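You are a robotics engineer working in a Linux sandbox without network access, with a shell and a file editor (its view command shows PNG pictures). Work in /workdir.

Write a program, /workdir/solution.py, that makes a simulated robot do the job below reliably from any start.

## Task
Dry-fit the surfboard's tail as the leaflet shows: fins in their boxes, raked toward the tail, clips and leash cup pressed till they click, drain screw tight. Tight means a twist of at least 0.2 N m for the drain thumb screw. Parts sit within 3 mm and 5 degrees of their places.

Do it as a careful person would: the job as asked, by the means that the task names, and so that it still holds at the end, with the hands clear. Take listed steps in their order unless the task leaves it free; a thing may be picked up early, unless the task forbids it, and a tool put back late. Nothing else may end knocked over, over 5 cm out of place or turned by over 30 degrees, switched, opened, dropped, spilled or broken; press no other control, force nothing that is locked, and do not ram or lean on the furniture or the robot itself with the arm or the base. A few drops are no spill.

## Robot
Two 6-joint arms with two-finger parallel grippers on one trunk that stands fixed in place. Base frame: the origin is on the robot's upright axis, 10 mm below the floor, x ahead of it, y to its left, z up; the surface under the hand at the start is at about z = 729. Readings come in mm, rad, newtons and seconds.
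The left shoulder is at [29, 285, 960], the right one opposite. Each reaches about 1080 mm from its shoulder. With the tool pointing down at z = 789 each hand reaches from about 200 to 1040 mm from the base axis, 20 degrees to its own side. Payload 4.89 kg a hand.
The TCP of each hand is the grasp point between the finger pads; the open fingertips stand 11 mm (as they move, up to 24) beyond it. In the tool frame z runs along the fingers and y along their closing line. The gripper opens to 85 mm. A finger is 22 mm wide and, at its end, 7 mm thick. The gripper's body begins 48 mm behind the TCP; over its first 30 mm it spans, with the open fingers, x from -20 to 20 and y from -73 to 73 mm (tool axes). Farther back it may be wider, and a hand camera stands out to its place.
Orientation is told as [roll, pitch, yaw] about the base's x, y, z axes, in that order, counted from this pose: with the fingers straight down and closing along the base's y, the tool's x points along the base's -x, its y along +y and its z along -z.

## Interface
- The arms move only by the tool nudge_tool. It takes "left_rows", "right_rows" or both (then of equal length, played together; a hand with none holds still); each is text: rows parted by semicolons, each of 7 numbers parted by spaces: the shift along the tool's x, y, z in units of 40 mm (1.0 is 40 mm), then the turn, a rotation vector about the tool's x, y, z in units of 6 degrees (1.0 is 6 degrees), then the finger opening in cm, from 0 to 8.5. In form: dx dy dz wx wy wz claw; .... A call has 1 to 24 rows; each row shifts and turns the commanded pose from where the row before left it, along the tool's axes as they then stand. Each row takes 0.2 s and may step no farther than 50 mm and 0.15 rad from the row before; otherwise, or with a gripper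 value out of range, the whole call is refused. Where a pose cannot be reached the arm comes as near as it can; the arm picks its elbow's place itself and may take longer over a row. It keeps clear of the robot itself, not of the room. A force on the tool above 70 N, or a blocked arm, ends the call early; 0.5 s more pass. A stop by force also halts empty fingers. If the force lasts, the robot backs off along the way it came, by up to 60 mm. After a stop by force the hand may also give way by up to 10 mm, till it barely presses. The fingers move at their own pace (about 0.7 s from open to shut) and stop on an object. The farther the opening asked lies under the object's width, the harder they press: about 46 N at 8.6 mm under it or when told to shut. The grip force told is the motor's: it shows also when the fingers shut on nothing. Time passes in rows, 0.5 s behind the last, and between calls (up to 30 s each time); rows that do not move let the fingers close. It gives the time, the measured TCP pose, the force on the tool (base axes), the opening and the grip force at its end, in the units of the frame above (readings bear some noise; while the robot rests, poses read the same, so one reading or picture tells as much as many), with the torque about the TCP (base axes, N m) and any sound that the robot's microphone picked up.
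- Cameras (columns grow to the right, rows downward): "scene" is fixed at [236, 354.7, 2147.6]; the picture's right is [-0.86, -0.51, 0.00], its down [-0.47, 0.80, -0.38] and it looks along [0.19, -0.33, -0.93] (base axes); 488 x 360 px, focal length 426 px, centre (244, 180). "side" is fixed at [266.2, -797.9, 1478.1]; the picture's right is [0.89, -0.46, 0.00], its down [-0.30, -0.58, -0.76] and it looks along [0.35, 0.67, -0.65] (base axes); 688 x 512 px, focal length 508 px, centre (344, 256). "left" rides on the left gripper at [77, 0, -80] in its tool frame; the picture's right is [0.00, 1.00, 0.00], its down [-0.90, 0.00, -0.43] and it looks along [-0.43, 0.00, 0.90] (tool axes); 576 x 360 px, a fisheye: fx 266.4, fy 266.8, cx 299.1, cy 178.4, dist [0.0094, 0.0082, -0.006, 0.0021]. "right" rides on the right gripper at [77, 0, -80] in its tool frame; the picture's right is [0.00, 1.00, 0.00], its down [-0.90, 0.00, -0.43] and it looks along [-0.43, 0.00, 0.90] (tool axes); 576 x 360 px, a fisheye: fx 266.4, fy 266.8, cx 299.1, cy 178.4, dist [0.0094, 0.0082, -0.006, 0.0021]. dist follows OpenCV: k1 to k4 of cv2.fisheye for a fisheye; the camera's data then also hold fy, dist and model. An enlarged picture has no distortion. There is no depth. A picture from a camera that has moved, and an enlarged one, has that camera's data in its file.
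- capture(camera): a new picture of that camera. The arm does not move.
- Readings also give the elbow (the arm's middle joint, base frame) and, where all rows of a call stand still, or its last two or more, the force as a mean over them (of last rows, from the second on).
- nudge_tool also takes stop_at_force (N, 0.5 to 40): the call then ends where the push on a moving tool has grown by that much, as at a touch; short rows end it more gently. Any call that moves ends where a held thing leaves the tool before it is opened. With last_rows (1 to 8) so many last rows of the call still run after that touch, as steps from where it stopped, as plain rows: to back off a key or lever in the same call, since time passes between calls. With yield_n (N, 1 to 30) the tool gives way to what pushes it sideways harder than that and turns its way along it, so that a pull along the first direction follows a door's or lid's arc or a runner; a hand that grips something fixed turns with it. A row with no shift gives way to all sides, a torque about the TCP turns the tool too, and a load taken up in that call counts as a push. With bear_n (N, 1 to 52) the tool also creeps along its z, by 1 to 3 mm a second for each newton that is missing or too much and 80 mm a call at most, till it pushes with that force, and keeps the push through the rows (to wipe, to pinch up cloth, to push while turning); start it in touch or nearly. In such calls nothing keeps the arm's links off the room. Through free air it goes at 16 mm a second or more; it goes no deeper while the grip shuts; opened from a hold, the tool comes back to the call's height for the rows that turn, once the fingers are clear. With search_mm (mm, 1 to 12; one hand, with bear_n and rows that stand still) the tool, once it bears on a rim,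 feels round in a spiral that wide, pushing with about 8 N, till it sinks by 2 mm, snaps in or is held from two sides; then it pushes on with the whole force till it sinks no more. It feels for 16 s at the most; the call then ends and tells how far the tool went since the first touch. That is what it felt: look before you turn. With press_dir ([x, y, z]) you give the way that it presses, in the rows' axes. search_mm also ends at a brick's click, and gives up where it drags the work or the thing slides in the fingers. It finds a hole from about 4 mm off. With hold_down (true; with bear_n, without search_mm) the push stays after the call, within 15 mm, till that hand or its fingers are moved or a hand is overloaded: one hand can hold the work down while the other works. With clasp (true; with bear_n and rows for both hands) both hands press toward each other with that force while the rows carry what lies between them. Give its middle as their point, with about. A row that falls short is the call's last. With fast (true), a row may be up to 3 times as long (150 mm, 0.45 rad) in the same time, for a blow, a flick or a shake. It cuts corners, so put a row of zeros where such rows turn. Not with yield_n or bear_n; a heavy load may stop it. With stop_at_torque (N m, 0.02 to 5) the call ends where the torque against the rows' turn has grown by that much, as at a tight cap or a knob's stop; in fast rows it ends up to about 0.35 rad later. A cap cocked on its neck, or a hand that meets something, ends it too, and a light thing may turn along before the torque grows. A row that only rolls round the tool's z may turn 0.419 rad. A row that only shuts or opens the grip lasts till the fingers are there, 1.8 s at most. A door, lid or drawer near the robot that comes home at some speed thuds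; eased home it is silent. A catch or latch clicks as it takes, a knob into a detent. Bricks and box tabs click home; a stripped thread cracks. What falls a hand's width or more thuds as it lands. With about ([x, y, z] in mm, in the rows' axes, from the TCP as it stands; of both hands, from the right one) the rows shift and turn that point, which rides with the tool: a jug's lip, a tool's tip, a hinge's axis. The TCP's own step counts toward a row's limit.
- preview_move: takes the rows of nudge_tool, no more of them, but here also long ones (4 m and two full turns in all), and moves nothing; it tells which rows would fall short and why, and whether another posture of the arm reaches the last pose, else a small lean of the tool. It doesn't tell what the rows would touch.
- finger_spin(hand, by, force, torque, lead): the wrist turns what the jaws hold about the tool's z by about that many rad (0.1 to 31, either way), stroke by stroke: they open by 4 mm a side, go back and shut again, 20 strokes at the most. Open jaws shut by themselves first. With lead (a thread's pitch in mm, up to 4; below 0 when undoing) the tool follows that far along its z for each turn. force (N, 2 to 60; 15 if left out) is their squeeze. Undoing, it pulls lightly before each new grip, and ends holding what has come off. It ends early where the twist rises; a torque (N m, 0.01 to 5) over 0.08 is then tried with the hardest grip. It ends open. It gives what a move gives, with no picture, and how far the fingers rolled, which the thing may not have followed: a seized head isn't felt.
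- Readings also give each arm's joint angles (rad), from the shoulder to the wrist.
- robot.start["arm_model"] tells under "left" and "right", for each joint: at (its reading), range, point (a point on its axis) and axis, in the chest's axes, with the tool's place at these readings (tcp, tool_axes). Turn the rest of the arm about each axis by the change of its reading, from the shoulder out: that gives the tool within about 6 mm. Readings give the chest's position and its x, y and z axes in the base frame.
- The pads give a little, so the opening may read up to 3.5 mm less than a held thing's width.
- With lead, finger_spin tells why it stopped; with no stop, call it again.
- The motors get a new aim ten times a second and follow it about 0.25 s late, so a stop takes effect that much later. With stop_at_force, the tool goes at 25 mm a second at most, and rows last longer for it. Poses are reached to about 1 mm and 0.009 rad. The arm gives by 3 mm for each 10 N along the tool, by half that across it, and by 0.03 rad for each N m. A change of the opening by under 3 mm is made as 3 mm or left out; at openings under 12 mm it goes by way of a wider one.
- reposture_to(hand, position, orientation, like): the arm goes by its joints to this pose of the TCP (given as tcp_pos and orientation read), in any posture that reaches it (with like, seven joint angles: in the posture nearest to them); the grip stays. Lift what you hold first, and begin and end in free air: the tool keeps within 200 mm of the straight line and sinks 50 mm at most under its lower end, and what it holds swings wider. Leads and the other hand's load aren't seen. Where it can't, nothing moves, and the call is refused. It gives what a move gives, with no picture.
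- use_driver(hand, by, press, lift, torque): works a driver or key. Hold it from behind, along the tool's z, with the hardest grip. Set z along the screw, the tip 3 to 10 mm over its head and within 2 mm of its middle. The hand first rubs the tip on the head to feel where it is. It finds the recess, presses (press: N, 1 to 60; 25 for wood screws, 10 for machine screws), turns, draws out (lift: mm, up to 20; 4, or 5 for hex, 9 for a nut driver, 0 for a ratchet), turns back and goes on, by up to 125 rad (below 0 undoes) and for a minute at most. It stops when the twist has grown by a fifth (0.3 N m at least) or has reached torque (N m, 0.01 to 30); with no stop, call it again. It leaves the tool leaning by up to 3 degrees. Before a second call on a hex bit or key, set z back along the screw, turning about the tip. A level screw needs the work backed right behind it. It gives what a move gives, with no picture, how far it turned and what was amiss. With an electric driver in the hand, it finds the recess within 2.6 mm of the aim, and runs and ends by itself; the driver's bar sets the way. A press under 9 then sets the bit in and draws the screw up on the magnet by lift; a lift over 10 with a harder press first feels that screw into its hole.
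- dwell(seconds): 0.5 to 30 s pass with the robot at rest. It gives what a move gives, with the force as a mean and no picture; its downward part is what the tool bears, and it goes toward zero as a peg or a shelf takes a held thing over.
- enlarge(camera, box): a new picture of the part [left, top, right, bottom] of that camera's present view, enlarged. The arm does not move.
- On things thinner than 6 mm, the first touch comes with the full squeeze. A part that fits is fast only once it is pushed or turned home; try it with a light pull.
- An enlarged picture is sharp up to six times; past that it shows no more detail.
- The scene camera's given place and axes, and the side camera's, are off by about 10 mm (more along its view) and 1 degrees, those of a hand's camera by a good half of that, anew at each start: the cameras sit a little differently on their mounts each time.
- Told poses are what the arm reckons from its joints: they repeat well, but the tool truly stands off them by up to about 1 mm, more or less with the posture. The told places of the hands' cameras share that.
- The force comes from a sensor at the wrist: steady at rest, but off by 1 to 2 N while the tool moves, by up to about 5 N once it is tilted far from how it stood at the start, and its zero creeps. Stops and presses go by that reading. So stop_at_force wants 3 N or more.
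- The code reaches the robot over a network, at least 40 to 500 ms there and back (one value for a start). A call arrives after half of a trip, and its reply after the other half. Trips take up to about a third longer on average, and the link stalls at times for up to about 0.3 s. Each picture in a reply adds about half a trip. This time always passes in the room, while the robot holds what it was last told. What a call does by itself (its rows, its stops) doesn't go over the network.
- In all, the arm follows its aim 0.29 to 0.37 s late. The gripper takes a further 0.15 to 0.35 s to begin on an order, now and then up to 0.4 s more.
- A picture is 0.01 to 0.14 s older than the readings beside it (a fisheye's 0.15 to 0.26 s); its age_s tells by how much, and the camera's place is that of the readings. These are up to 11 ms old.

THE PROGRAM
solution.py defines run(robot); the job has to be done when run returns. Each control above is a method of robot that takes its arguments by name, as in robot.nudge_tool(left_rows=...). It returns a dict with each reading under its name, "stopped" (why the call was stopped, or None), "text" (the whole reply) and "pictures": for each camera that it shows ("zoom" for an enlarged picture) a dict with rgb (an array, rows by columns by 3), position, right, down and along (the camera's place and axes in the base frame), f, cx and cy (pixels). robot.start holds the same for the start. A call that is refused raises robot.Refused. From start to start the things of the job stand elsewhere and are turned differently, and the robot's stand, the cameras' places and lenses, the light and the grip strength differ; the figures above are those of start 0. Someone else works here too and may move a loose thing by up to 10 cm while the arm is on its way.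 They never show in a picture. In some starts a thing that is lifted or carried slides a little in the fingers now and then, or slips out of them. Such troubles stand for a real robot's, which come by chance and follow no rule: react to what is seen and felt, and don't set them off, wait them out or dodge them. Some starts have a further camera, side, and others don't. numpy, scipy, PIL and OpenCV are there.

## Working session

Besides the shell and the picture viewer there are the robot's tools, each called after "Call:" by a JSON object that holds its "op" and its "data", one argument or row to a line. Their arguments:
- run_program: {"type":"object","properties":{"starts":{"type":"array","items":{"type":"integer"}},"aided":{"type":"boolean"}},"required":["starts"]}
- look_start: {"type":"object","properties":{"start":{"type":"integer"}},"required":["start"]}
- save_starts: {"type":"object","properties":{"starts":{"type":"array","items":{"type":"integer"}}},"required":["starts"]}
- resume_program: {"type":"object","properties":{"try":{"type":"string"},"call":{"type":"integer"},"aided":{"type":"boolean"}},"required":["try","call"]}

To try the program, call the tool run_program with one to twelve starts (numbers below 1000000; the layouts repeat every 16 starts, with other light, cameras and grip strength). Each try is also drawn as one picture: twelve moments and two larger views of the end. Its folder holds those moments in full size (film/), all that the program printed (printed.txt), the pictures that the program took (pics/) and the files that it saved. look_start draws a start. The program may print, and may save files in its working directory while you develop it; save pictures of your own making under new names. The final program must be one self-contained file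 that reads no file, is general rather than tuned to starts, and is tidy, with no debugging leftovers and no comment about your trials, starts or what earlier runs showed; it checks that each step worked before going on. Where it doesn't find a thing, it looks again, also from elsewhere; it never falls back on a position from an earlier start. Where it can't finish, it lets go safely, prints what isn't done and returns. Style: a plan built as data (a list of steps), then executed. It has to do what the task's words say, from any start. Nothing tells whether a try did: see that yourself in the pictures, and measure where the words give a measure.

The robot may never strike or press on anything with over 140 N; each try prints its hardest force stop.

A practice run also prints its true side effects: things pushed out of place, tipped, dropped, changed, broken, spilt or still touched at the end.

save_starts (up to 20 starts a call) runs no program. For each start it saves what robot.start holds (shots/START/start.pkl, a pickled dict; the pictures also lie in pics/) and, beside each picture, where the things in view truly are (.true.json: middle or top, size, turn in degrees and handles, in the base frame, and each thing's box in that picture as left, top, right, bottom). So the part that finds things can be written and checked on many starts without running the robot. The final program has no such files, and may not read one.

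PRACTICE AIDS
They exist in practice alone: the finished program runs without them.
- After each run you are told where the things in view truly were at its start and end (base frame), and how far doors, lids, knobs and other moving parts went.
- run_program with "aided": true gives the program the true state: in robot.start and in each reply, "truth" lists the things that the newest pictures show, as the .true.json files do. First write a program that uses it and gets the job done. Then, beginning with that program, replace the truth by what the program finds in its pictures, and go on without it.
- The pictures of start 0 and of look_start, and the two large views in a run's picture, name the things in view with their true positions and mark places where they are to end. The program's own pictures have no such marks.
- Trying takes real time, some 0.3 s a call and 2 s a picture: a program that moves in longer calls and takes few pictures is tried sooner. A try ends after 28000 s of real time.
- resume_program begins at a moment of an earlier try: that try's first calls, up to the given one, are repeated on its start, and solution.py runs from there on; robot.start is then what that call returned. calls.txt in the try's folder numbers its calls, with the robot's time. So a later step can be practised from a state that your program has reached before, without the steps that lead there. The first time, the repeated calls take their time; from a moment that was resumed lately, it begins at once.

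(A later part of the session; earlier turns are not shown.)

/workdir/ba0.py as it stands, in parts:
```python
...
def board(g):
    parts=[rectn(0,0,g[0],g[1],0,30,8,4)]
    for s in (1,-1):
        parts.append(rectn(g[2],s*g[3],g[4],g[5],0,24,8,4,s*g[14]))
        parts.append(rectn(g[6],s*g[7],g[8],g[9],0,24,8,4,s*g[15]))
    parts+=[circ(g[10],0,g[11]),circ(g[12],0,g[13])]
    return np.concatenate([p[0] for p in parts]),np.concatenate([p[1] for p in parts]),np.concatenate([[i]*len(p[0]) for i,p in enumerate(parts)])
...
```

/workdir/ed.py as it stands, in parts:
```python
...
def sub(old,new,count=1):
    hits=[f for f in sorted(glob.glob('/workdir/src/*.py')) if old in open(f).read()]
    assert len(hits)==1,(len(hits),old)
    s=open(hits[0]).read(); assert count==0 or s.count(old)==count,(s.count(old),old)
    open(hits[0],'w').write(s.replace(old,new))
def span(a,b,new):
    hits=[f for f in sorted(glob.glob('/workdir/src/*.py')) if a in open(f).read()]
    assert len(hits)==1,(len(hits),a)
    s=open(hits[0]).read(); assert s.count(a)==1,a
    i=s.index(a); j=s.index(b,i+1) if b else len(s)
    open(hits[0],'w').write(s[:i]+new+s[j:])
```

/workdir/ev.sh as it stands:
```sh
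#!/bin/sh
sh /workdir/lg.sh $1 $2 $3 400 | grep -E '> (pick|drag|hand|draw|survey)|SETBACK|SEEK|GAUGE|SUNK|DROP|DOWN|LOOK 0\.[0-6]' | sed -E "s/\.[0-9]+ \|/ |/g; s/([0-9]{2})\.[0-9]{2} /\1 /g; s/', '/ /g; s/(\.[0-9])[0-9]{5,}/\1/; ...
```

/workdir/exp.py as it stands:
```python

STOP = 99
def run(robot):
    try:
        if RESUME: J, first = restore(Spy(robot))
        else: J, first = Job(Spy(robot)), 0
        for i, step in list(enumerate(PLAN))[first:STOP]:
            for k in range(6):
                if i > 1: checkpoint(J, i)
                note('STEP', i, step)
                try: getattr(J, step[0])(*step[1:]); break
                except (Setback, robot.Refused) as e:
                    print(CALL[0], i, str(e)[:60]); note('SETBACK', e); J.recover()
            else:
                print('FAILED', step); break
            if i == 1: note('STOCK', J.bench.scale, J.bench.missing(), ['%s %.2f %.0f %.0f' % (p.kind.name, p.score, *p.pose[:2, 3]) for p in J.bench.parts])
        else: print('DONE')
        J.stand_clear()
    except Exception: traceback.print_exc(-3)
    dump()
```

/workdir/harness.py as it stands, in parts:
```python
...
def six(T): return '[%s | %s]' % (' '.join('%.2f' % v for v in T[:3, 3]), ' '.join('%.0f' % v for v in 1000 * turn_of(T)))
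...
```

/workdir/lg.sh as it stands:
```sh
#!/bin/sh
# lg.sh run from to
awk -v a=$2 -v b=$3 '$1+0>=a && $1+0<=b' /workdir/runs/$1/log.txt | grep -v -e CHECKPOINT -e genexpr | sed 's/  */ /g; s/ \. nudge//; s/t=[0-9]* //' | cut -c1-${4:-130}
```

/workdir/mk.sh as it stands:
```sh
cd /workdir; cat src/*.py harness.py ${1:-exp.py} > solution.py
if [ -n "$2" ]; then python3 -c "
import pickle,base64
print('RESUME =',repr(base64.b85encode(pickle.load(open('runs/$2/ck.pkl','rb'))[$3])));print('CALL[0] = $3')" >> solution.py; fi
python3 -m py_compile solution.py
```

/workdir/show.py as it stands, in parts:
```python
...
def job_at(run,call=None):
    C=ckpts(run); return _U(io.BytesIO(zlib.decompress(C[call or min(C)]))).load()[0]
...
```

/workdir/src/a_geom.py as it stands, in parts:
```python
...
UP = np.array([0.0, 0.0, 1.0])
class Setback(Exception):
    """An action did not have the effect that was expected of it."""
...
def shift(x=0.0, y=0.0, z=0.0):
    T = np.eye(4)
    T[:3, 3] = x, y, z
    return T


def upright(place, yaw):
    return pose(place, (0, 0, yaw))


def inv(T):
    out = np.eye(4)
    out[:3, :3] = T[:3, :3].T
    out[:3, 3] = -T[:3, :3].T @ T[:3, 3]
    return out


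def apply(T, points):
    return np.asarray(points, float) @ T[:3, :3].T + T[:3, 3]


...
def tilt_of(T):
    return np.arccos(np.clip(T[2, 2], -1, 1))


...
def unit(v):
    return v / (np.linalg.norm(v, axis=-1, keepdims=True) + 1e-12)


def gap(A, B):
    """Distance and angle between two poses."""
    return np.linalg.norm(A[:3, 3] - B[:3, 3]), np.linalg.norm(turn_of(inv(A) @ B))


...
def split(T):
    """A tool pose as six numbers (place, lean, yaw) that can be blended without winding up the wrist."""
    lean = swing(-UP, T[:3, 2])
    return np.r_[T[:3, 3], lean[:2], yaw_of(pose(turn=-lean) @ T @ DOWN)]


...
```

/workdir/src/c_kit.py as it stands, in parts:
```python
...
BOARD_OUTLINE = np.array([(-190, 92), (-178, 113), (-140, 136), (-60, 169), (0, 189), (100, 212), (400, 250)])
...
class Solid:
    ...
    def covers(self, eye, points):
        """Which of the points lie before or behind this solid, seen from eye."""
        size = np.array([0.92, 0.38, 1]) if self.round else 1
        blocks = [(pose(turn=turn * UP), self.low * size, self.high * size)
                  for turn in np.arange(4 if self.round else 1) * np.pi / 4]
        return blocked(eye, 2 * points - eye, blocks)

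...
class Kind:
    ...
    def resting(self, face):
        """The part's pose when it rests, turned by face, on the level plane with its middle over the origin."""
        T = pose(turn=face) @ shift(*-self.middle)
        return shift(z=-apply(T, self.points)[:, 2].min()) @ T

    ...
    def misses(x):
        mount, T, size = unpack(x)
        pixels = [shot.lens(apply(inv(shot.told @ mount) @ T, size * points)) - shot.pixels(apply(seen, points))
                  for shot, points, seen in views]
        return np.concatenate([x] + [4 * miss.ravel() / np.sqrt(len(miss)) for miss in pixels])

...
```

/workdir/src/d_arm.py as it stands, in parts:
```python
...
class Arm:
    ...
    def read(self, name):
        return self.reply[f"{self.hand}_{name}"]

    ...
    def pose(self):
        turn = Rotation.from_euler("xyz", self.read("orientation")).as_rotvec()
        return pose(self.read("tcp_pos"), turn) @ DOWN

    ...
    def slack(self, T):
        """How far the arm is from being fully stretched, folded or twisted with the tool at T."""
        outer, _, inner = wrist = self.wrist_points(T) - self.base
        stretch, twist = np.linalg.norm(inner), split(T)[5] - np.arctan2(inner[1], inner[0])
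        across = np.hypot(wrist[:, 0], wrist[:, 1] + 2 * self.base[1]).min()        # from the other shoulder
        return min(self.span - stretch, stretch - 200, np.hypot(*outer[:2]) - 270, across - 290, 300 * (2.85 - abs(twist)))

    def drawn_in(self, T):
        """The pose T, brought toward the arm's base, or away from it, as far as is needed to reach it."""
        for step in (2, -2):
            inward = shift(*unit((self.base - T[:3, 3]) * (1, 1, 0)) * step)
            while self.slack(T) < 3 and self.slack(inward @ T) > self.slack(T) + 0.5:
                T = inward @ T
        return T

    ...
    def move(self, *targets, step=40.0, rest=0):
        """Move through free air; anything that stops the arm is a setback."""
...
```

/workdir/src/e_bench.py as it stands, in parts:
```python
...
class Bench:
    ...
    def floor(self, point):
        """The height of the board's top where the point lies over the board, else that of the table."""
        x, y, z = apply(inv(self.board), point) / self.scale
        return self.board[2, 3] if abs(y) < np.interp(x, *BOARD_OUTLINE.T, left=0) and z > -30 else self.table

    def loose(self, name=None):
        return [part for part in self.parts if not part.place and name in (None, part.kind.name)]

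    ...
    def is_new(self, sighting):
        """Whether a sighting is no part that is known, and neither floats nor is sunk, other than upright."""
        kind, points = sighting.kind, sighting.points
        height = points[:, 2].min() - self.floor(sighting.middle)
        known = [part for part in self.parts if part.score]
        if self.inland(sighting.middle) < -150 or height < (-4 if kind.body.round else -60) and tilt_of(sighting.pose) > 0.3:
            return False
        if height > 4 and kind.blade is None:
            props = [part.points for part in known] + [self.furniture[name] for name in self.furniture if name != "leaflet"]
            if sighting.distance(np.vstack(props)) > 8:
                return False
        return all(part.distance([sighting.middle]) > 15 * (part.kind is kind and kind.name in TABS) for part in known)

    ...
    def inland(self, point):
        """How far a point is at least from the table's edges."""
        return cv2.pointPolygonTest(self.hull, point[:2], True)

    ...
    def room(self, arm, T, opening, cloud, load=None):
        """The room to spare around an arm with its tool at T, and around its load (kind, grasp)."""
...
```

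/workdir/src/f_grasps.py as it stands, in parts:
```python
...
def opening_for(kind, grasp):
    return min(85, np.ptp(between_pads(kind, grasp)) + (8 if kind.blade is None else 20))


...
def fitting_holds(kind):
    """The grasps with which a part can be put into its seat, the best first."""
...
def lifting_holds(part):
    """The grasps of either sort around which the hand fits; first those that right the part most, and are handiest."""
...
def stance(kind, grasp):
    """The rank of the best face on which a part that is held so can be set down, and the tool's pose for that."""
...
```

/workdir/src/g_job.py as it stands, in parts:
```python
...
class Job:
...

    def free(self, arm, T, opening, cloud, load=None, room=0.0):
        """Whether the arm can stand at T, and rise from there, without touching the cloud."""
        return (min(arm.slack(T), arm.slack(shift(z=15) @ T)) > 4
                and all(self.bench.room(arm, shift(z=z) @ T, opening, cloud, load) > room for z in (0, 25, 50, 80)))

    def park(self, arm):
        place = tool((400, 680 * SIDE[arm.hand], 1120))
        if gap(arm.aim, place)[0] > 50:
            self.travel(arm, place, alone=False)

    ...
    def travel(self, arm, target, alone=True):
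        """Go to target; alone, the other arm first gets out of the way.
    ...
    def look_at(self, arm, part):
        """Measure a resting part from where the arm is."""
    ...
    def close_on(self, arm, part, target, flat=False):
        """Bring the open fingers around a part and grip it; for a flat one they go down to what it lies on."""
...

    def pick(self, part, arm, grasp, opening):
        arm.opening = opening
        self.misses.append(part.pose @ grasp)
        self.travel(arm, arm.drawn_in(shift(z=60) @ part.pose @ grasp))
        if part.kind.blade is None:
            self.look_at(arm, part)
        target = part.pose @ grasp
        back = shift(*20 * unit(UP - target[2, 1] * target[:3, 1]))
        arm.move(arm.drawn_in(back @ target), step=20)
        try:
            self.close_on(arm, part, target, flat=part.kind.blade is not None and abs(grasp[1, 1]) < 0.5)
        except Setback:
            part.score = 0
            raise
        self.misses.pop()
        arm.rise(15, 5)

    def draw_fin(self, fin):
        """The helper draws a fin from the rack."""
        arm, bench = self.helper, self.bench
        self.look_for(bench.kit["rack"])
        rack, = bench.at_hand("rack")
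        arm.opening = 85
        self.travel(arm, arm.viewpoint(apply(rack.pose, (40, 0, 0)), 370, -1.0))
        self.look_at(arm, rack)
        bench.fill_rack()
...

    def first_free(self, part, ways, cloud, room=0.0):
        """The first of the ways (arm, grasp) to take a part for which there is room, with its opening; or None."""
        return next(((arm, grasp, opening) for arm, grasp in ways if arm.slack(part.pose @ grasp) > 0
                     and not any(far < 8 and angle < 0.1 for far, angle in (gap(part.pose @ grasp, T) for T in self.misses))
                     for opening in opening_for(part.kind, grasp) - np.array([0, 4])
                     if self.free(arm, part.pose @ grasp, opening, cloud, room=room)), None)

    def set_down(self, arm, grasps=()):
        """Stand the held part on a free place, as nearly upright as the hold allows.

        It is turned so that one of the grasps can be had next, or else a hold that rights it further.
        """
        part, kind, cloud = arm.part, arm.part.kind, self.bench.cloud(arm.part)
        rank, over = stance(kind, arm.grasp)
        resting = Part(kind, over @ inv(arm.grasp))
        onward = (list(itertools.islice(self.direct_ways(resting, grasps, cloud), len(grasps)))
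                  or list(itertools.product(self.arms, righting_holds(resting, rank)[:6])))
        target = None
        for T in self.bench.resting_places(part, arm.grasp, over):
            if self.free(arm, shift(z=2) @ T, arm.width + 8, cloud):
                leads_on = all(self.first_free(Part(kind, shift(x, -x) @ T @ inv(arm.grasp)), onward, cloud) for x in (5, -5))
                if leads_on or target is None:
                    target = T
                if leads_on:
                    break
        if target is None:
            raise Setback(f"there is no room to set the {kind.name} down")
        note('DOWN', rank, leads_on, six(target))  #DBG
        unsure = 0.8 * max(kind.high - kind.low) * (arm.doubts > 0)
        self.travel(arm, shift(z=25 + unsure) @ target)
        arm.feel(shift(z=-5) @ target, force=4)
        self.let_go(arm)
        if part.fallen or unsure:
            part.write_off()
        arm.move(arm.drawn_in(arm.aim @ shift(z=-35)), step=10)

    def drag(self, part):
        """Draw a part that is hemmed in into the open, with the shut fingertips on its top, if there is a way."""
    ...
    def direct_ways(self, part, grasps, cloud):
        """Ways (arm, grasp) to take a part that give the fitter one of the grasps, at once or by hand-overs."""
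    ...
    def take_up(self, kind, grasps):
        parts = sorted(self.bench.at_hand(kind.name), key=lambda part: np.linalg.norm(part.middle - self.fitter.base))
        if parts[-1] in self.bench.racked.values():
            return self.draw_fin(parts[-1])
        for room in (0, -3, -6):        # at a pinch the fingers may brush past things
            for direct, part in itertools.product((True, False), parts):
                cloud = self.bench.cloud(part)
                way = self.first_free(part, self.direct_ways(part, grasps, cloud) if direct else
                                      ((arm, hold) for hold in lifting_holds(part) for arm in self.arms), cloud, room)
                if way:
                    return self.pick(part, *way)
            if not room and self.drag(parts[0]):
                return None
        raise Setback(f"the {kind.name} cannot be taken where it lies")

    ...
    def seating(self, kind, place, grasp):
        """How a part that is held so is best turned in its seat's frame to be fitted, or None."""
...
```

```bash
cd /workdir && cat src/f_grasps.py; sed -n 1,30p src/c_kit.py; grep -n "def make_kit" -A62 src/c_kit.py
```

```text
# ------------------------------------------------------------------ grasps
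# A grasp is the tool's pose in the frame of the part that it holds.

BITE = 10.0                     # how far the fingertips reach down a part's sides
PITCHES = (0, 0.17, -0.17, 0.35, -0.35, 0.52, -0.52)


def hold_at(x, z, pitch, turn=0.0, roll=0.0):
    """A grasp with the fingertips at x, z; without turn the camera is on the part's +x side."""
    return pose(turn=turn * UP) @ tool((x, 0, z), np.pi, pitch, roll) @ shift(z=-TIP)


def turns_of(kind):
    return np.arange(0, 2 * np.pi, np.pi / 4 if kind.name in UNKEYED else np.pi)


def between_pads(kind, grasp):
    """Where the part begins and ends along the closing line."""
    x, y, z = apply(inv(grasp), kind.points).T
    y = y[(abs(x) < 13) & (z < TIP + 1)]
    return (y.min(), y.max()) if len(y) else (0.0, 0.0)


def opening_for(kind, grasp):
    return min(85, np.ptp(between_pads(kind, grasp)) + (8 if kind.blade is None else 20))


def reach_in(kind, grasp):
    """How far a held part can go into its seat before the fingers would land."""
    return min(kind.depth, lowest(grasp, opening_for(kind, grasp) - 8) - 2)


def fitting_holds(kind):
    """The grasps with which a part can be put into its seat, the best first."""
    if kind.blade is not None:
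        x, z = 0.62 * kind.blade[0, 0] + 0.38 * kind.blade[-1, 0], 0.835 * kind.depth + 0.165 * kind.high[2]
        return [hold_at(x, z, pitch) for pitch in (-0.22, -0.35, -0.52)]
    return [hold_at(0, kind.high[2] - BITE + 8 * abs(np.sin(pitch)), pitch, turn)
            for pitch in PITCHES for turn in turns_of(kind)]


def tip_holds(kind):
    """Grasps near a fin's tip, which leave its root free for the other hand."""
    x, _, z = kind.blade[kind.blade[:, 2].argmax()] + (34, 0, -38)
    return [hold_at(x, z + higher, pitch) for pitch in (1.05, 0.87, 0.7, 0.52) for higher in (0, 6, 12)]


def pressing_holds(kind):
    """Tool poses whose lowest edge of the fingertips lies on the middle of the part's top."""
    return [hold_at(0, kind.high[2], pitch, turn) @ shift(x=11 * np.sign(pitch))
            for pitch in PITCHES for turn in turns_of(kind)]


def face_holds(kind):
    """Grasps by a fin's faces, all around its blade."""
    for edge, slant, way in itertools.product(kind.rim()[4::7], (0, 0.5, -0.5), (0, np.pi)):
        x, _, z = edge[:3] - 16 * edge[6:9]
        yield hold_at(x, z, slant - np.arctan2(edge[6], edge[8])) @ pose(turn=way * UP)


def fin_holds(kind):
    """Grasps on a fallen fin, by its faces or across the toe of its tab, each with a figure for how poorly it holds."""
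    yield from ((grasp, 0) for grasp in face_holds(kind))
    toe = shift(kind.body.high[0] - 8.5, 0, kind.depth / 2)
    for face, pitch, way in itertools.product(kind.faces[1:], (0, 0.15, -0.2, -0.4, -0.6), (0, np.pi)):
        yield toe @ pose(turn=face) @ hold_at(0, 0, pitch) @ pose((11, 0, 0), way * UP), 10 + 10 * abs(pitch)


def body_holds(part):
    """Grasps from above on a part as it lies, each with a figure for how poorly it holds."""
    body = part.kind.body
    spins = np.arange(-1, 3) * np.pi / 8 if body.round else (0,)
    for spin, face, turn in itertools.product(spins, part.kind.faces, np.arange(4) * np.pi / 2):
        frame = pose((body.low + body.high) / 2, spin * UP) @ pose(turn=face) @ pose(turn=turn * UP)
        length, width, height = abs(frame[:3, :3].T) @ (body.high - body.low)
        if tilt_of(part.pose @ frame) > 0.8 or width > 75:
            continue
        reach, places = min(height / 2, 12), int(max(0, length / 2 - 10) / 15)
        for place, pitch, roll, shallow in itertools.product(
                range(-places, places + 1), (0, 0.4, -0.4, 0.78, -0.78, 1.05, -1.05), (0, 0.15, -0.15, 0.3, -0.3),
                range(1 if body.round else 3)):
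            grasp = frame @ hold_at(15 * place, height / 2 - reach, pitch, roll=roll) @ shift(z=reach * (0.3 - 0.4 * shallow))
            yield grasp, abs(place) + 2 * shallow ** 2 * (1 + 10 * abs(roll))


def lifting_holds(part):
    """The grasps of either sort around which the hand fits; first those that right the part most, and are handiest."""
    kind, holds = part.kind, []
    for grasp, flaw in body_holds(part) if kind.blade is None else fin_holds(kind):
        grasp = grasp @ shift(y=np.mean(between_pads(kind, grasp)))
        palm = hand_blocks(np.ptp(between_pads(kind, grasp)))[4:]
        if (part.pose @ grasp)[2, 2] < -0.4 and distances(apply(inv(grasp), kind.points), palm).min() > 1:
            holds.append((stance(kind, grasp)[0], awkwardness(part.pose @ grasp) + flaw, grasp))
    return [grasp for *_, grasp in sorted(holds, key=lambda hold: hold[:2])]


def clears_floor(part, grasp):
    """Whether the hand comes from above and stays over the part's lowest point."""
    T = part.pose @ grasp
    return T[2, 2] < -0.4 and lowest(T, opening_for(part.kind, grasp)) > part.points[:, 2].min()


def righting_holds(part, rank):
    """Those of the lifting holds that lead to a face of better rank."""
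    return [grasp for grasp in lifting_holds(part) if stance(part.kind, grasp)[0] < rank and clears_floor(part, grasp)]


def stance(kind, grasp):
    """The rank of the best face on which a part that is held so can be set down, and the tool's pose for that."""
    square = pose(turn=kind.body.round * np.arctan2(grasp[0, 1], grasp[1, 1]) * UP) @ grasp
    for rank, face in enumerate(kind.faces):
        T = kind.resting(face) @ square
        steep = 0.8 if kind.name not in HOSTS and not rank else 0.45    # a narrow foot is only let go from above
        if T[2, 2] < -steep and abs(T[2, 1]) < 0.5 and lowest(T, opening_for(kind, grasp)) > 0:
            return rank, T
    return len(FACES), kind.resting(swing(grasp[:3, 2], -UP)) @ grasp


def awkwardness(T):
    """How far a tool pose is from hanging straight down with the camera toward the robot."""
    _, _, _, *lean, yaw = split(T)
    return 8 * np.hypot(*lean) + 30 * abs(T[2, 1]) + 2 * max(0, -T[2, 0]) + (yaw + 0.6) ** 2 / 5

# ----------------------------------------------------------------- the kit
# Shapes at the kit's nominal size; its true scale is measured.  The board's frame lies
# in its top at the middle pocket, with x toward the nose.

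POCKETS = {                     # name: x, y, length
    "front left": (140, 165, 136), "front right": (140, -165, 136),
    "rear left": (-15, 110, 116), "rear right": (-15, -110, 116),
    "middle": (0, 0, 166),
}
HOLES = {"drain": (180, 0, 22), "leash": (-145, 0, 28)}     # name: x, y, diameter
HOSTS = ("short box", "medium box", "long box", "collar", "cup")       # these go into the board itself
UNKEYED = ("collar", "screw")      # these look and fit the same however they are turned about their axes
BOARD_HEIGHT = 80.0
BOARD_OUTLINE = np.array([(-190, 92), (-178, 113), (-140, 136), (-60, 169), (0, 189), (100, 212), (400, 250)])
TABS = {"small fin": 69, "large fin": 89, "keel": 119}
PASSABLE = ("clip", *TABS)      # these have room for the fingers of both hands
RACK_SLOTS = {104: "small fin", 52: "small fin", 0: "large fin", -52: "large fin", -104: "keel"}
RAIL_FEET = {"screw": 7.5, "clip": 9.5}     # how high above the table these stand in their rail
STOCK = {"short box": 2, "medium box": 2, "long box": 1, "collar": 1, "cup": 1, "screw": 1,
         "small fin": 2, "large fin": 2, "keel": 1, "clip": 5, "rack": 1}
LEVEL = (3, 3, 0.5, 0.005, 0.005, 0.2)      # how unsure the pose of a thing on a level surface is
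FACES = np.pi / 2 * np.array([  # the ways to rest, in the order of the turns that it takes to get upright
    (0, 0, 0), (0, 1, 0), (0, -1, 0), (1, 0, 0), (-1, 0, 0), (2, 0, 0)])
PROPPED = {"clip": [(0, 0.77, 0)], "screw": [(0, 0.96, 0)]}     # these can also rest aslant, on shank and head
SOCKET = 12.2                   # from a box's end to the middle of its clip socket
FIN_PROFILE = np.array([        # in chords behind the blade's front, and in blade heights
    (0, 0), (.06, .127), (.169, .289), (.291, .44), (.432, .584), (.636, .745), (.839, .867), (1.02, .945),
    (1.214, .998), (1.27, 1), (1.321, .953), (1.291, .872), (1.197, .747), (1.077, .597), (.989, .446),
    (.95, .296), (.961, .148), (1, 0)])
231:def make_kit(scale):
232-    def solid(*sizes):
233-        return Solid(*np.multiply(sizes, scale))
234-
235-    def marks(*edges):
236-        return np.vstack(edges) * np.r_[[scale] * 3, [1] * 7]
237-
238-    def box(name, length, hue=None):
239-        sockets = [rectangle(14.1, 9.15, 1, (end * (length / 2 - SOCKET), 0, 24)) for end in (1, -1)]
240-        return Kind(name, [solid(length, 30, 0, 24, 0.6, 1.4)], 20 * scale, hue,
241-                    marks(rectangle(length - 46, 7.7, 1, (0, 0, 24)), *sockets))
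242-
243-    def fin(name, chord, height, hue):
244-        (u, v), tab = FIN_PROFILE.T, TABS[name]
245-        blade = np.c_[tab / 2 - 10.4 - chord * u, 0 * u, 14 + height * v] * scale
246-        return Kind(name, [solid(tab, 6.45, 0, 14, 0.4)], 14 * scale, hue, blade=blade)
247-
248-    bar = [segment((-7, y, 20.5), (7, y, 20.5), (0, np.sign(y), 0), -1, 1.5) for y in (0.9, -0.9)]
249-    slots = [rectangle(TABS[name] + 2, 8.6, 1, (0, y, 28)) for y, name in RACK_SLOTS.items()]
250-    kinds = [
251-        Kind("rack", [solid(150, 248, 0, 28, 1.5)], 0, (30, 22, 0.2),
252-             marks(*(slot[slot[:, 0] > slot[:, 0].max() - 12] for slot in slots))),
253-        box("short box", 116), box("medium box", 136), box("long box", 166, (220, 30, 0.15)),
254-        fin("small fin", 88, 92, (48, 15, 0.45)), fin("large fin", 104, 112, (178, 35, 0.35)),
255-        fin("keel", 124, 150, (3, 18, 0.4)),
256-        Kind("collar", [solid(22, 0, 0, 24, 1.4)], 20 * scale, (48, 20, 0.3),
257-             marks(circle(20, 0, (0, 0, 24)), circle(12.6, 0, (0, 0, 24)))),
258-        Kind("cup", [solid(28, 0, 0, 24, 1.4)], 20 * scale, None,
259-             marks(circle(22.7, 1, (0, 0, 24)), *bar)),
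260-        Kind("screw", [solid(9.6, 0, 0, 12, 0.8), solid(26.6, 0, 12, 26, 1.0)], 12 * scale),
261-        Kind("clip", [solid(13.2, 8.2, 0, 10, 0.5), solid(34, 16, 10, 24.3, 1.8)], 10 * scale, (25, 15, 0.5)),
262-    ]
263-    return {kind.name: kind for kind in kinds}
264-
265-
266-def board_edges(scale):
267-    edges = [rectangle(length * scale + 0.85, 30 * scale + 0.85, 1, (x * scale, y * scale, 0), 3.5)
268-             for x, y, length in POCKETS.values()]
269-    edges += [circle(diameter * scale + 0.55, 1, (x * scale, y * scale, 0)) for x, y, diameter in HOLES.values()]
270-    return np.vstack(edges)
271-
272-
273-def find_board(shot, centre):
274-    """The board's pose at nominal scale, from the pattern of its dark pockets; None if it is not seen."""
275-    step = 2.0
276-    image, points, valid = shot.plan_view(centre, 560, step)
277-    grey = cv2.GaussianBlur(image[..., 0], (0, 0), 0.8)
278-    around = cv2.morphologyEx(grey, cv2.MORPH_CLOSE, cv2.getStructuringElement(cv2.MORPH_ELLIPSE, (27, 27)))
279-    dark = cv2.morphologyEx(((grey < 0.72 * around) & valid).astype(np.uint8), cv2.MORPH_OPEN, np.ones((6, 6)))
280-    spots = []
281-    for contour in cv2.findContours(dark, cv2.RETR_LIST, cv2.CHAIN_APPROX_NONE)[0]:
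282-        (column, row), sides, _ = cv2.minAreaRect(contour)
283-        if 12 < min(sides) * step < 45 and cv2.contourArea(contour) > 0.65 * np.prod(sides):
284-            spots.append((complex(*points[0, 0, :2]) + step * complex(column, row), max(sides) * step))
285-    if len(spots) < 4:
286-        return None
287-    places, lengths = map(np.array, zip(*spots))
288-    marks = np.array([*POCKETS.values(), *HOLES.values()], float)
289-    pattern = marks[:, 0] + 1j * marks[:, 1]
290-    best, board = 3.0, None
291-    for (i, j), (a, b) in itertools.product(itertools.combinations(range(len(POCKETS)), 2),
292-                                            itertools.permutations(places[lengths > 70], 2)):
293-        factor = (a - b) / (pattern[i] - pattern[j])
```

```bash
cd /workdir && cat ed.py drop.py && cp -r src bak/src_2100 && python3 - <<'E'
exec(open('/workdir/ed.py').read())
import inspect
E
```

```text
import glob
def sub(old,new,count=1):
    hits=[f for f in sorted(glob.glob('/workdir/src/*.py')) if old in open(f).read()]
    assert len(hits)==1,(len(hits),old)
    s=open(hits[0]).read(); assert count==0 or s.count(old)==count,(s.count(old),old)
    open(hits[0],'w').write(s.replace(old,new))
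def span(a,b,new):
    hits=[f for f in sorted(glob.glob('/workdir/src/*.py')) if a in open(f).read()]
    assert len(hits)==1,(len(hits),a)
    s=open(hits[0]).read(); assert s.count(a)==1,a
    i=s.index(a); j=s.index(b,i+1) if b else len(s)
    open(hits[0],'w').write(s[:i]+new+s[j:])

# staged drops: the fingers are opened somewhere along a carry
LEFT = [np.inf]; RNG = [None]
_play = Arm.play
def play(self, poses, **options):
    if self.part and not options and len(poses) > 2:
        d = np.cumsum([gap(A, B)[0] for A, B in zip([self.aim] + poses, poses)])
        if d[-1] > LEFT[0]:
            k = int(np.argmax(d > LEFT[0])); LEFT[0] = np.inf
            if k > 20: _play(self, poses[:k - 10]); poses = poses[k - 10:]; k = 10
            rows, aim, w = [], self.aim, min(85, self.width + 14)
            for i, T in enumerate(poses[:k + 3]):
                step, aim = inv(aim) @ T, T
                rows.append(" ".join(f"{v:.6f}" for v in np.r_[step[:3, 3] / 40, np.degrees(turn_of(step)) / 6, w / 10 * (i >= k)]))
            self.call("nudge_tool", **{f"{self.hand}_rows": "; ".join(rows)}); self.aim = self.pose
            note('DROP', self.part.kind.name, six(self.held))
            return "staged drop: the held thing left the tool"
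        LEFT[0] -= d[-1]
    return _play(self, poses, **options)
Arm.play = play
STOP = 99; CHANCE = 1.0; SEED = 0
def run(robot):
    rng = np.random.default_rng(SEED + int(abs(sum(robot.start['left_tcp_pos'])) * 10)); out = []
    try:
        if RESUME: J, first = restore(Spy(robot))
        else: J, first = Job(Spy(robot)), 0
        for i, step in list(enumerate(PLAN))[first:STOP]:
            if i > 1 and step[1] not in HOSTS and not J.bench.fitted(HOSTS, step[2]): continue
            if i > 1 and rng.random() < CHANCE: LEFT[0] = rng.uniform(10, 800 if step[1] in TABS or step[1] == 'clip' else 520)
            c0 = CALL[0]
            for k in range(6):
                if i > 1: checkpoint(J, i)
                note('STEP', i, step)
                try: getattr(J, step[0])(*step[1:]); out.append('%d:%d' % (k, CALL[0] - c0)); break
                except (Setback, robot.Refused) as e:
                    note('SETBACK', e); J.recover(); why = str(e)
                    if why.startswith('no ') or k == 5:
                        print('FAILED', c0, CALL[0], i, why[:50]); LEFT[0] = np.inf
                        J.stand_clear(); J.bench.parts = [p for p in J.bench.parts if p.place or not p.fallen]
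                        STOCK[step[1]] = sum(p.kind.name == step[1] for p in J.bench.parts)
                        break
        print(' '.join(out[2:])); LEFT[0] = np.inf
        J.stand_clear()
    except Exception: traceback.print_exc(-3)
    dump()
```

```bash
cd /workdir && python3 - <<'E'
exec(open('/workdir/ed.py').read())
span('    def free(self, arm, T,','    def park(','''    def free(self, arm, T, opening, cloud, load=None, room=0.0, aslant=False):
        """Whether the arm can stand at T, and rise from there, without touching the cloud; aslant, it backs out first."""
        way = [T @ shift(z=-back) for back in range(0, 1 + 60 * aslant, 20)]
        return (min(arm.slack(T), arm.slack(shift(z=15) @ way[-1])) > 4
                and all(self.bench.room(arm, stop, opening, cloud, load) > room
                        for stop in way + [shift(z=z) @ way[-1] for z in (25, 50, 80)]))

''')
span('    def pick(self, part','    def draw_fin(','''    def pick(self, part, arm, grasp, opening, aslant):
        arm.opening, out = opening, -(part.pose @ grasp)[:3, 2] if aslant else UP
        self.misses.append(part.pose @ grasp)
        self.travel(arm, arm.drawn_in(shift(*60 * out) @ part.pose @ grasp))
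        if part.kind.blade is None:
            self.look_at(arm, part)
        target = part.pose @ grasp
        back = shift(*20 * unit(out - (out @ target[:3, 1]) * target[:3, 1]))
        arm.move(arm.drawn_in(back @ target), step=20)
        try:
            self.close_on(arm, part, target, flat=part.kind.blade is not None and abs(grasp[1, 1]) < 0.5)
        except Setback:
            part.score = 0
            raise
        self.misses.pop()
        arm.move(arm.drawn_in(shift(*(60 if aslant else 15) * out) @ arm.aim), step=5)

''')
span('    def first_free(','    def set_down(','''    def first_free(self, part, ways, cloud, room=0.0, aslant=False):
        """The first of the ways (arm, grasp) to take a part for which there is room, with its opening; or None."""
        limits = ((cloud, room), (self.bench.furniture["board"], 0))
        return next(((arm, grasp, opening) for arm, grasp in ways if arm.slack(part.pose @ grasp) > 0
                     and not any(far < 8 and angle < 0.1 for far, angle in (gap(part.pose @ grasp, T) for T in self.misses))
                     for opening in opening_for(part.kind, grasp) - np.array([0, 4])
                     if all(self.free(arm, part.pose @ grasp, opening, points, None, least, aslant)
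                            for points, least in limits)), None)

''')
span('        for room in (0, -3, -6):','        raise Setback(f"the {kind.name} cannot be taken','''        for room, aslant in ((0, False), (0, True), (-3, False), (-6, False)):      # at a pinch it brushes past things
            for direct, part in itertools.product((True, False), parts):
                cloud = self.bench.cloud(part)
                way = self.first_free(part, self.direct_ways(part, grasps, cloud) if direct else
                                      ((arm, hold) for hold in lifting_holds(part) for arm in self.arms), cloud, room, aslant)
                if way:
                    return self.pick(part, *way, aslant)
            if not (room or aslant) and self.drag(parts[0]):
                return None
''')
sub('''                range(1 if body.round else 3)):''','''                range(1 if body.round and abs(frame[2, 2]) < 0.9 else 3)):       # a roll would squirt from a shallow hold''')
sub('''        height = points[:, 2].min() - self.floor(sighting.middle)
        known = [part for part in self.parts if part.score]
        if self.inland(sighting.middle) < -150 or height < (-4 if kind.body.round else -60) and tilt_of(sighting.pose) > 0.3:
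            return False''','''        floor, known = self.floor(sighting.middle), [part for part in self.parts if part.score]
        height, seated = points[:, 2].min() - floor, floor > self.table and tilt_of(sighting.pose) < 0.3
        if self.inland(sighting.middle) < -150 or height < (-4 if kind.body.round else -60) and not seated:
            return False''')
sub('"""Whether a sighting is no part that is known, and neither floats nor is sunk, other than upright."""','"""Whether a sighting is no part that is known, and neither floats nor is sunk, other than upright in the board."""')
E
grep -n "pick" harness.py; python3 -c "
import pickle
print(sorted(pickle.load(open('/workdir/runs/045_start4/ck.pkl','rb'))))"
cat > t_x.py <<'E'
exec(open('/workdir/show.py').read().split("if __name__")[0])
import time
J=job_at('045_start9',215); J.misses=[]
J.pick=lambda part,arm,grasp,opening,aslant: print('PICK',arm.hand,six(part.pose@grasp),opening,aslant,stance(part.kind,grasp)[0])
J.drag=lambda p: False
k=J.bench.kit['collar']; t=time.time()
J.take_up(k,[g for g in fitting_holds(k) if J.seating(k,'drain',g) is not None]); print(time.time()-t)
k=J.bench.kit['screw']; p,=J.bench.loose('screw'); p.fallen=True
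for xy in ((603,33),(680,-42)):
  for face in k.faces:
    p.pose=upright((*xy,J.bench.table),1)@k.resting(face); t=time.time(); print(face.round(2),end=' ')
    try: J.take_up(k,[g for g in fitting_holds(k)]); 
    except Setback as e: print(e)
E
python3 t_x.py
```

```text
4:import pickle, time, traceback, base64, zlib
54:for _n in ('pick', 'draw_fin', 'hand_over', 'set_down', 'seek', 'survey', 'insert', 'drag'): _trace(_n)
56:    pickle.dump(REC, open('rec.pkl', 'wb'))
64:    _module(); CK[CALL[0]] = zlib.compress(pickle.dumps((J, label))); note('CHECKPOINT', label)
65:    pickle.dump(CK, open('ck.pkl', 'wb'))
67:    _module(); J, label = pickle.loads(zlib.decompress(base64.b85decode(RESUME)))
[100, 126, 152, 176, 209, 234, 259, 268, 298, 307]
PICK left [546.56 49.39 738.93 | -2559 -868 -1044] 30.69533666720986 True 0
44.59142088890076
[0. 0. 0.] the screw cannot be taken where it lies
[0.   1.57 0.  ] the screw cannot be taken where it lies
[ 0.   -1.57  0.  ] the screw cannot be taken where it lies
[3.14 0.   0.  ] the screw cannot be taken where it lies
[0. 0. 0.] PICK left [686.92 -46.45 754.36 | -789 -2689 -140] 35.23344572283413 False 0
[0.   1.57 0.  ] PICK left [683.35 -36.78 747.95 | -1506 2757 0] 35.233445722834134 False 1
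[ 0.   -1.57  0.  ] PICK left [664.74 -65.77 737.72 | -2077 -1135 -1204] 35.23344572283413 False 0
[3.14 0.   0.  ] PICK right [694.63 -51.39 737.00 | -670 -2283 -275] 35.23344572283413 False 1
```

```bash
cd /workdir && tail -n1 runs/045_start9/calls.txt | cut -c1-80; tail -n1 runs/045_start9/log.txt | cut -c1-80; tail -n1 runs/045_start4/calls.txt | cut -c1-80; tail -n1 runs/045_start4/log.txt| cut -c1-80; (cat exp.py; echo "STOP=8") > d2.py; sh mk.sh d2.py 045_start9 203
```

```text
359 976.9 s nudge_tool
359    . nudge l t=977  [ 400.1  680.1 1120.1] F [ 0.3  0.6 -0.8] w 18.9  
443 1195.4 s nudge_tool
443    . nudge l t=1195  [ 399.4  679.7 1120.5] F [-0.1  0.4  0. ] w 33.6  
```

Call:
{"op": "resume_program", "data": {
  "try": "045_start9",
  "call": 203
}}

```text
start 9: the program ran to its end; ended at 1424 s after 310 calls; force stops 0; side effects: none; picture: runs/046_start9/film.png
truly, at the start (base frame, mm): long fin box middle [723.0, -133.0, 725.0], turned -87.0 degrees; keel fin middle [834.0, -376.0, 811.0], turned 83.0 degrees; short fin box middle [600.0, -156.0, 725.0], turned -94.0 degrees; small side fin middle [620.0, -349.0, 781.0], turned 83.0 degrees; short fin box middle [851.0, -106.0, 725.0], turned -104.0 degrees; small side fin middle [673.0, -355.0, 781.0], turned 83.0 degrees; medium fin box middle [784.0, -108.0, 725.0], turned -90.0 degrees; large side fin middle [727.0, -364.0, 791.0], turned 83.0 degrees; medium fin box middle [658.0, -88.0, 725.0], turned -98.0 degrees; large side fin middle [780.0, -370.0, 791.0], turned 83.0 degrees; drain collar middle [531.0, 16.0, 725.0], turned -125.0 degrees; lock clip middle [495.0, -419.0, 735.0], turned -96.0 degrees; lock clip middle [501.0, -367.0, 735.0], turned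 -96.0 degrees; lock clip middle [507.0, -316.0, 735.0], turned -96.0 degrees; lock clip middle [512.0, -264.0, 735.0], turned -96.0 degrees; lock clip middle [518.0, -213.0, 735.0], turned -96.0 degrees
truly, at the end (base frame, mm): long fin box middle [695.0, 215.0, 787.0], turned -93.0 degrees; keel fin middle [834.0, -376.0, 811.0], turned 83.0 degrees; short fin box middle [580.0, 205.0, 787.0], turned -93.0 degrees; small side fin middle [620.0, -349.0, 781.0], turned 83.0 degrees; short fin box middle [808.0, 195.0, 787.0], turned 87.0 degrees; small side fin middle [673.0, -355.0, 781.0], turned 83.0 degrees; medium fin box middle [872.0, 352.0, 787.0], turned -93.0 degrees; large side fin middle [727.0, -364.0, 791.0], turned 83.0 degrees; medium fin box middle [531.0, 369.0, 787.0], turned -93.0 degrees; large side fin middle [780.0, -370.0, 791.0], turned 83.0 degrees; drain collar middle [590.0, 26.0, 725.0], turned 27.0 degrees; lock clip middle [495.0, -419.0, 735.0], turned -96.0 degrees; lock clip middle [501.0, -367.0, 735.0], turned -96.0 degrees; lock clip middle [507.0, -316.0, 735.0], turned -96.0 degrees; lock clip middle [512.0, -264.0, 735.0], turned -96.0 degrees; lock clip middle [518.0, -213.0, 735.0], turned -96.0 degrees
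220 7 the left arm was held up: stopped in row 3 (left hand): the 
424 7 no loose collar was found
511 7 the collar cannot be taken where it lies
511 7 the collar cannot be taken where it lies
511 7 the collar cannot be taken where it lies
511 7 the collar cannot be taken where it lies
FAILED ('fit', 'collar', 'drain', 'press')
```

```bash
cd /workdir && sh lg.sh 046_start9 211 232 200; sh ev.sh 046_start9 232 520 130 | tail -12
```

```text
211 l [563.8 17.6 842.3] F [ 0.3 0.3 -0.1] w 85.1 
212 SEEK collar 0.99 [557.86 57.68 712.10 | -1 0 2094] 0.62
212 > pick collar [557.86 57.68 712.10 | -1 0 2094] left [0.00 26.02 27.75 | 1582 -1582 916] 30.75257740092478 False
213 l [541.5 38.6 824.4] F [-1.5 -3.4 0.5] w 30.7 
214 l [535.2 45.2 800.2] F [-2.2 -3.8 1.2] w 30.7 
215 LOOK 0.94 [0.06 0.41 0.15 | 2 0 -0]
216 l [534.7 45.3 760.4] F [-1.8 -4.3 1.8] w 30.7 
217 l stop=6 [534.8 45.5 740.8] F [-2.1 -3.8 1.5] w 30.7 
218 l [534.6 45.2 741.3] F [-1.8 -3. 4.4] w 20.0 
219 l [534.5 45.4 755.3] F [-2. -4.1 -0.1] w 20.0 
219 > set_down left 
219 DOWN 0 True [722.88 -108.22 739.83 | 814 -1965 471]
220 l [534.3 44.4 851.5] F [-2.2 -3.9 0.9] w 0.0 the held thing left the tool 
220 SETBACK the left arm was held up: stopped in row 3 (left hand): the held thing left the tool; the commanded pose is now the measured one
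221 l [534.1 44.2 851.6] F [-1.8 -3.7 0.9] w 0.0 
222 l [534.1 44.2 851.6] F [-2. -3.6 0.6] w 8.1 
222 STEP 7 ('fit', 'collar', 'drain', 'press')
222 > seek collar [556.55 57.36 823.85 | 6 -3 2095] drain
223 l [585.9 53. 945.1] F [ 0. 0.1 -0.7] w 84.7 
224 l [606.2 56.6 984. ] F [0.8 1. 0.7] w 84.7 
226 l [ 562.5 -93.9 1011.2] F [0.8 0.8 0.4] w 84.7 
228 l [595.2 83.7 865.5] F [-0.6 -0.5 0.7] w 84.7 
230 l [663.3 -15. 851. ] F [1.1 1.8 1. ] w 84.7 
231 SEEK collar 0.58 [585.92 19.43 732.70 | -21 -207 2342] 0.79
232 l [ 428.2 65.4 1022. ] F [-0.4 -1. 0.1] w 84.7 
453 SEEK collar 0.61 [507 -153 722 | -1157 1240 1159] 0.45
472 SEEK collar 0.47 [404 261 721 | 53 1574 -52] 0.42
487 SEEK collar 0.53 [382 -211 721 | 57 1581 -57] 0.72
511 SEEK collar 0.78 [589 26 736 | -2637 1524 -110] 0.96
511 > drag collar [589 26 736 | -2637 1524 -110]
511 ! the collar cannot be taken where it lies
511 > drag collar [589 26 736 | -2637 1524 -110]
511 ! the collar cannot be taken where it lies
511 > drag collar [589 26 736 | -2637 1524 -110]
511 ! the collar cannot be taken where it lies
511 > drag collar [589 26 736 | -2637 1524 -110]
511 ! the collar cannot be taken where it lies
```

```bash
cd /workdir && python3 - <<'E'
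exec(open('/workdir/ed.py').read())
sub('''                range(1 if body.round and abs(frame[2, 2]) < 0.9 else 3)):       # a roll would squirt from a shallow hold''','''                range(depths)):''')
sub('''        for place, pitch, roll, shallow in itertools.product(''','''        depths = 1 + (abs(frame[2, 2]) > 0.9) if body.round else 3      # a round part squirts from a shallow hold
        for place, pitch, roll, shallow in itertools.product(''')
sub('''    def loose(self, name=None):''','''    def covers(self, points):
        """Whether any of the points lies under the board."""
        x, y, z = (apply(inv(self.board), points) / self.scale).T
        return ((abs(y) < np.interp(x, *BOARD_OUTLINE.T, left=0)) & (z < -40)).any()

    def loose(self, name=None):''')
span('    def first_free(','    def set_down(','''    def first_free(self, part, ways, cloud, room=0.0, aslant=False):
        """The first of the ways (arm, grasp) to take a part for which there is room, with its opening; or None."""
        for arm, grasp in ways:
            T = part.pose @ grasp
            missed = any(far < 8 and angle < 0.1 for far, angle in (gap(T, miss) for miss in self.misses))
            if missed or arm.slack(T) <= 0 or not room and self.bench.covers(part.points - 60 * aslant * T[:3, 2]):
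                continue
            for opening in opening_for(part.kind, grasp) - np.array([0, 4]):
                if all(self.free(arm, T, opening, points, None, least, aslant)
                       for points, least in ((cloud, room), (self.bench.furniture["board"], 0))):
                    return arm, grasp, opening
        return None

''')
E
python3 t_x.py; sh mk.sh d2.py 045_start9 203
```

```text
PICK left [546.56 49.39 738.93 | -2559 -868 -1044] 30.69533666720986 True 0
5.0964438915252686
[0. 0. 0.] the screw cannot be taken where it lies
[0.   1.57 0.  ] the screw cannot be taken where it lies
[ 0.   -1.57  0.  ] the screw cannot be taken where it lies
[3.14 0.   0.  ] the screw cannot be taken where it lies
[0. 0. 0.] PICK left [686.92 -46.45 754.36 | -789 -2689 -140] 35.23344572283413 False 0
[0.   1.57 0.  ] PICK left [683.35 -36.78 747.95 | -1506 2757 0] 35.233445722834134 False 1
[ 0.   -1.57  0.  ] PICK left [664.74 -65.77 737.72 | -2077 -1135 -1204] 35.23344572283413 False 0
[3.14 0.   0.  ] PICK right [694.63 -51.39 737.00 | -670 -2283 -275] 35.23344572283413 False 1
```

Call:
{"op": "resume_program", "data": {
  "try": "045_start9",
  "call": 203
}}

```text
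start 9: the program ran to its end; ended at 743 s after 91 calls; force stops 0; side effects: none; picture: runs/047_start9/film.png
truly, at the start (base frame, mm): long fin box middle [723.0, -133.0, 725.0], turned -87.0 degrees; keel fin middle [834.0, -376.0, 811.0], turned 83.0 degrees; short fin box middle [600.0, -156.0, 725.0], turned -94.0 degrees; small side fin middle [620.0, -349.0, 781.0], turned 83.0 degrees; short fin box middle [851.0, -106.0, 725.0], turned -104.0 degrees; small side fin middle [673.0, -355.0, 781.0], turned 83.0 degrees; medium fin box middle [784.0, -108.0, 725.0], turned -90.0 degrees; large side fin middle [727.0, -364.0, 791.0], turned 83.0 degrees; medium fin box middle [658.0, -88.0, 725.0], turned -98.0 degrees; large side fin middle [780.0, -370.0, 791.0], turned 83.0 degrees; drain collar middle [531.0, 16.0, 725.0], turned -125.0 degrees; lock clip middle [495.0, -419.0, 735.0], turned -96.0 degrees; lock clip middle [501.0, -367.0, 735.0], turned -96.0 degrees; lock clip middle [507.0, -316.0, 735.0], turned -96.0 degrees; lock clip middle [512.0, -264.0, 735.0], turned -96.0 degrees; lock clip middle [518.0, -213.0, 735.0], turned -96.0 degrees
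truly, at the end (base frame, mm): long fin box middle [695.0, 215.0, 787.0], turned -93.0 degrees; keel fin middle [834.0, -376.0, 811.0], turned 83.0 degrees; short fin box middle [580.0, 205.0, 787.0], turned -93.0 degrees; small side fin middle [620.0, -349.0, 781.0], turned 83.0 degrees; short fin box middle [808.0, 195.0, 787.0], turned 87.0 degrees; small side fin middle [673.0, -355.0, 781.0], turned 83.0 degrees; medium fin box middle [872.0, 352.0, 787.0], turned -93.0 degrees; large side fin middle [727.0, -364.0, 791.0], turned 83.0 degrees; medium fin box middle [531.0, 369.0, 787.0], turned -93.0 degrees; large side fin middle [780.0, -370.0, 791.0], turned 83.0 degrees; drain collar middle [641.0, 43.0, 725.0], turned -126.0 degrees; lock clip middle [495.0, -419.0, 735.0], turned -96.0 degrees; lock clip middle [501.0, -367.0, 735.0], turned -96.0 degrees; lock clip middle [507.0, -316.0, 735.0], turned -96.0 degrees; lock clip middle [512.0, -264.0, 735.0], turned -96.0 degrees; lock clip middle [518.0, -213.0, 735.0], turned -96.0 degrees
215 7 the collar is not where it was
292 7 the collar cannot be taken where it lies
292 7 the collar cannot be taken where it lies
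292 7 the collar cannot be taken where it lies
292 7 the collar cannot be taken where it lies
292 7 the collar cannot be taken where it lies
FAILED ('fit', 'collar', 'drain', 'press')
```

```bash
cd /workdir && sh lg.sh 047_start9 211 216 200; sh ev.sh 047_start9 216 520 150 | head -20; sh lg.sh 047_start9 262 292 150; python3 show.py 047_start9 215
```

```text
211 l [608. 140.1 876.5] F [-0.1 0.1 0.9] w 85.1 
212 SEEK collar 0.98 [557.59 58.13 710.72 | -12 1 0] 0.60
212 > drag collar [557.59 58.13 710.72 | -12 1 0]
212 > pick collar [557.59 58.13 710.72 | -12 1 0] left [-10.14 -10.14 27.32 | -2461 -1019 -1012] 30.752577400924775 True
213 l [537.5 43.8 817.6] F [-0.4 -0.9 0.1] w 30.7 
214 l [518.5 18.8 780.9] F [-0.9 -2.1 0.6] w 30.7 
215 LOOK 0.00 [0.00 0.00 0.00 | 0 0 0]
215 SETBACK the collar is not where it was
215 STEP 7 ('fit', 'collar', 'drain', 'press')
215 > seek collar [557.59 58.13 710.72 | -12 1 0] drain
216 l [592.7 51.3 953. ] F [0.3 0.8 0.2] w 84.7 
233 SEEK collar 0.46 [389 -51 722 | 41 1577 -41] 0.55
237 SEEK collar 0.37 [502 -152 722 | -889 1381 889] 0.33
254 SEEK collar 0.39 [404 261 721 | 37 1586 -36] 0.59
267 SEEK collar 0.46 [382 -209 722 | 24 1580 -24] 0.59
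292 SEEK collar 0.93 [622 11 752 | -2326 -629 -860] 0.56
292 > drag collar [622 11 752 | -2326 -629 -860]
292 ! the collar cannot be taken where it lies
292 > drag collar [622 11 752 | -2326 -629 -860]
292 ! the collar cannot be taken where it lies
292 > drag collar [622 11 752 | -2326 -629 -860]
292 ! the collar cannot be taken where it lies
292 > drag collar [622 11 752 | -2326 -629 -860]
292 ! the collar cannot be taken where it lies
292 > drag collar [622 11 752 | -2326 -629 -860]
292 ! the collar cannot be taken where it lies
262 r [ 501.2 -322.4 981.6] F [-1.3 -1.6 -1.1] w 85.1 
264 r [ 490.9 -216.4 797.8] F [-1.6 -1. -2.8] w 85.1 
266 r [ 384. -210.8 845.1] F [0.6 1.3 0.6] w 85.1 
267 SEEK collar 0.46 [382.86 -209.42 722.87 | 24 1580 -24] 0.59
268 r [ 687.3 -330.5 981.5] F [-0.5 0. -0.9] w 85.1 
270 r [ 401.1 -681.2 1120.1] F [-0.4 0.4 0.2] w 85.1 
271 r [ 400.5 -680.4 1120. ] F [-0.8 0.2 0.3] w 85.1 
272 l [ 662.8 -13.4 1008.7] F [0.6 1. 0.2] w 84.7 
273 l [ 662.7 -13.3 1008.7] F [0.8 0.8 0.2] w 84.7 
275 l [ 532.4 151.4 1022.2] F [-0.5 -0.9 -0.2] w 84.7 
277 l [866.8 375.8 989.8] F [ 0.5 0.8 -0.2] w 84.7 
278 l [866. 375.1 988.6] F [0.4 1.1 0.5] w 84.7 
280 l [ 400.1 678.6 1120.8] F [ 0.4 0.2 -0.3] w 84.7 
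281 l [ 399.7 680.3 1119.8] F [ 0.3 -0.1 0.1] w 84.7 
282 r [ 846.4 -343. 984.3] F [-0.7 -0.8 -1.3] w 85.1 
283 r [ 847.2 -342.4 986. ] F [-0.6 -0.1 -1. ] w 85.1 
285 r [ 505.4 -254.4 995.9] F [-0.2 -1.1 -1.3] w 85.1 
287 r [ 400.2 -680.4 1120.2] F [0.1 1.1 0.4] w 85.1 
288 l [705.5 8.6 858.7] F [1.2 1.3 0.6] w 84.7 
289 l [703.4 7.4 858.7] F [1.4 1.3 0.3] w 84.7 
291 l [647.7 101.8 865.1] F [-0.5 -0.2 0.5] w 84.7 
292 SEEK collar 0.93 [622.73 11.26 752.13 | -2326 -629 -860] 0.56
292 > drag collar [622.73 11.26 752.13 | -2326 -629 -860]
292 SETBACK the collar cannot be taken where it lies
292 STEP 7 ('fit', 'collar', 'drain', 'press')
292 > drag collar [622.73 11.26 752.13 | -2326 -629 -860]
292 SETBACK the collar cannot be taken where it lies
292 STEP 7 ('fit', 'collar', 'drain', 'press')
292 > drag collar [622.73 11.26 752.13 | -2326 -629 -860]
292 SETBACK the collar cannot be taken where it lies
292 STEP 7 ('fit', 'collar', 'drain', 'press')
292 > drag collar [622.73 11.26 752.13 | -2326 -629 -860]
292 SETBACK the collar cannot be taken where it lies
292 STEP 7 ('fit', 'collar', 'drain', 'press')
292 > drag collar [622.73 11.26 752.13 | -2326 -629 -860]
292 SETBACK the collar cannot be taken where it lies
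```

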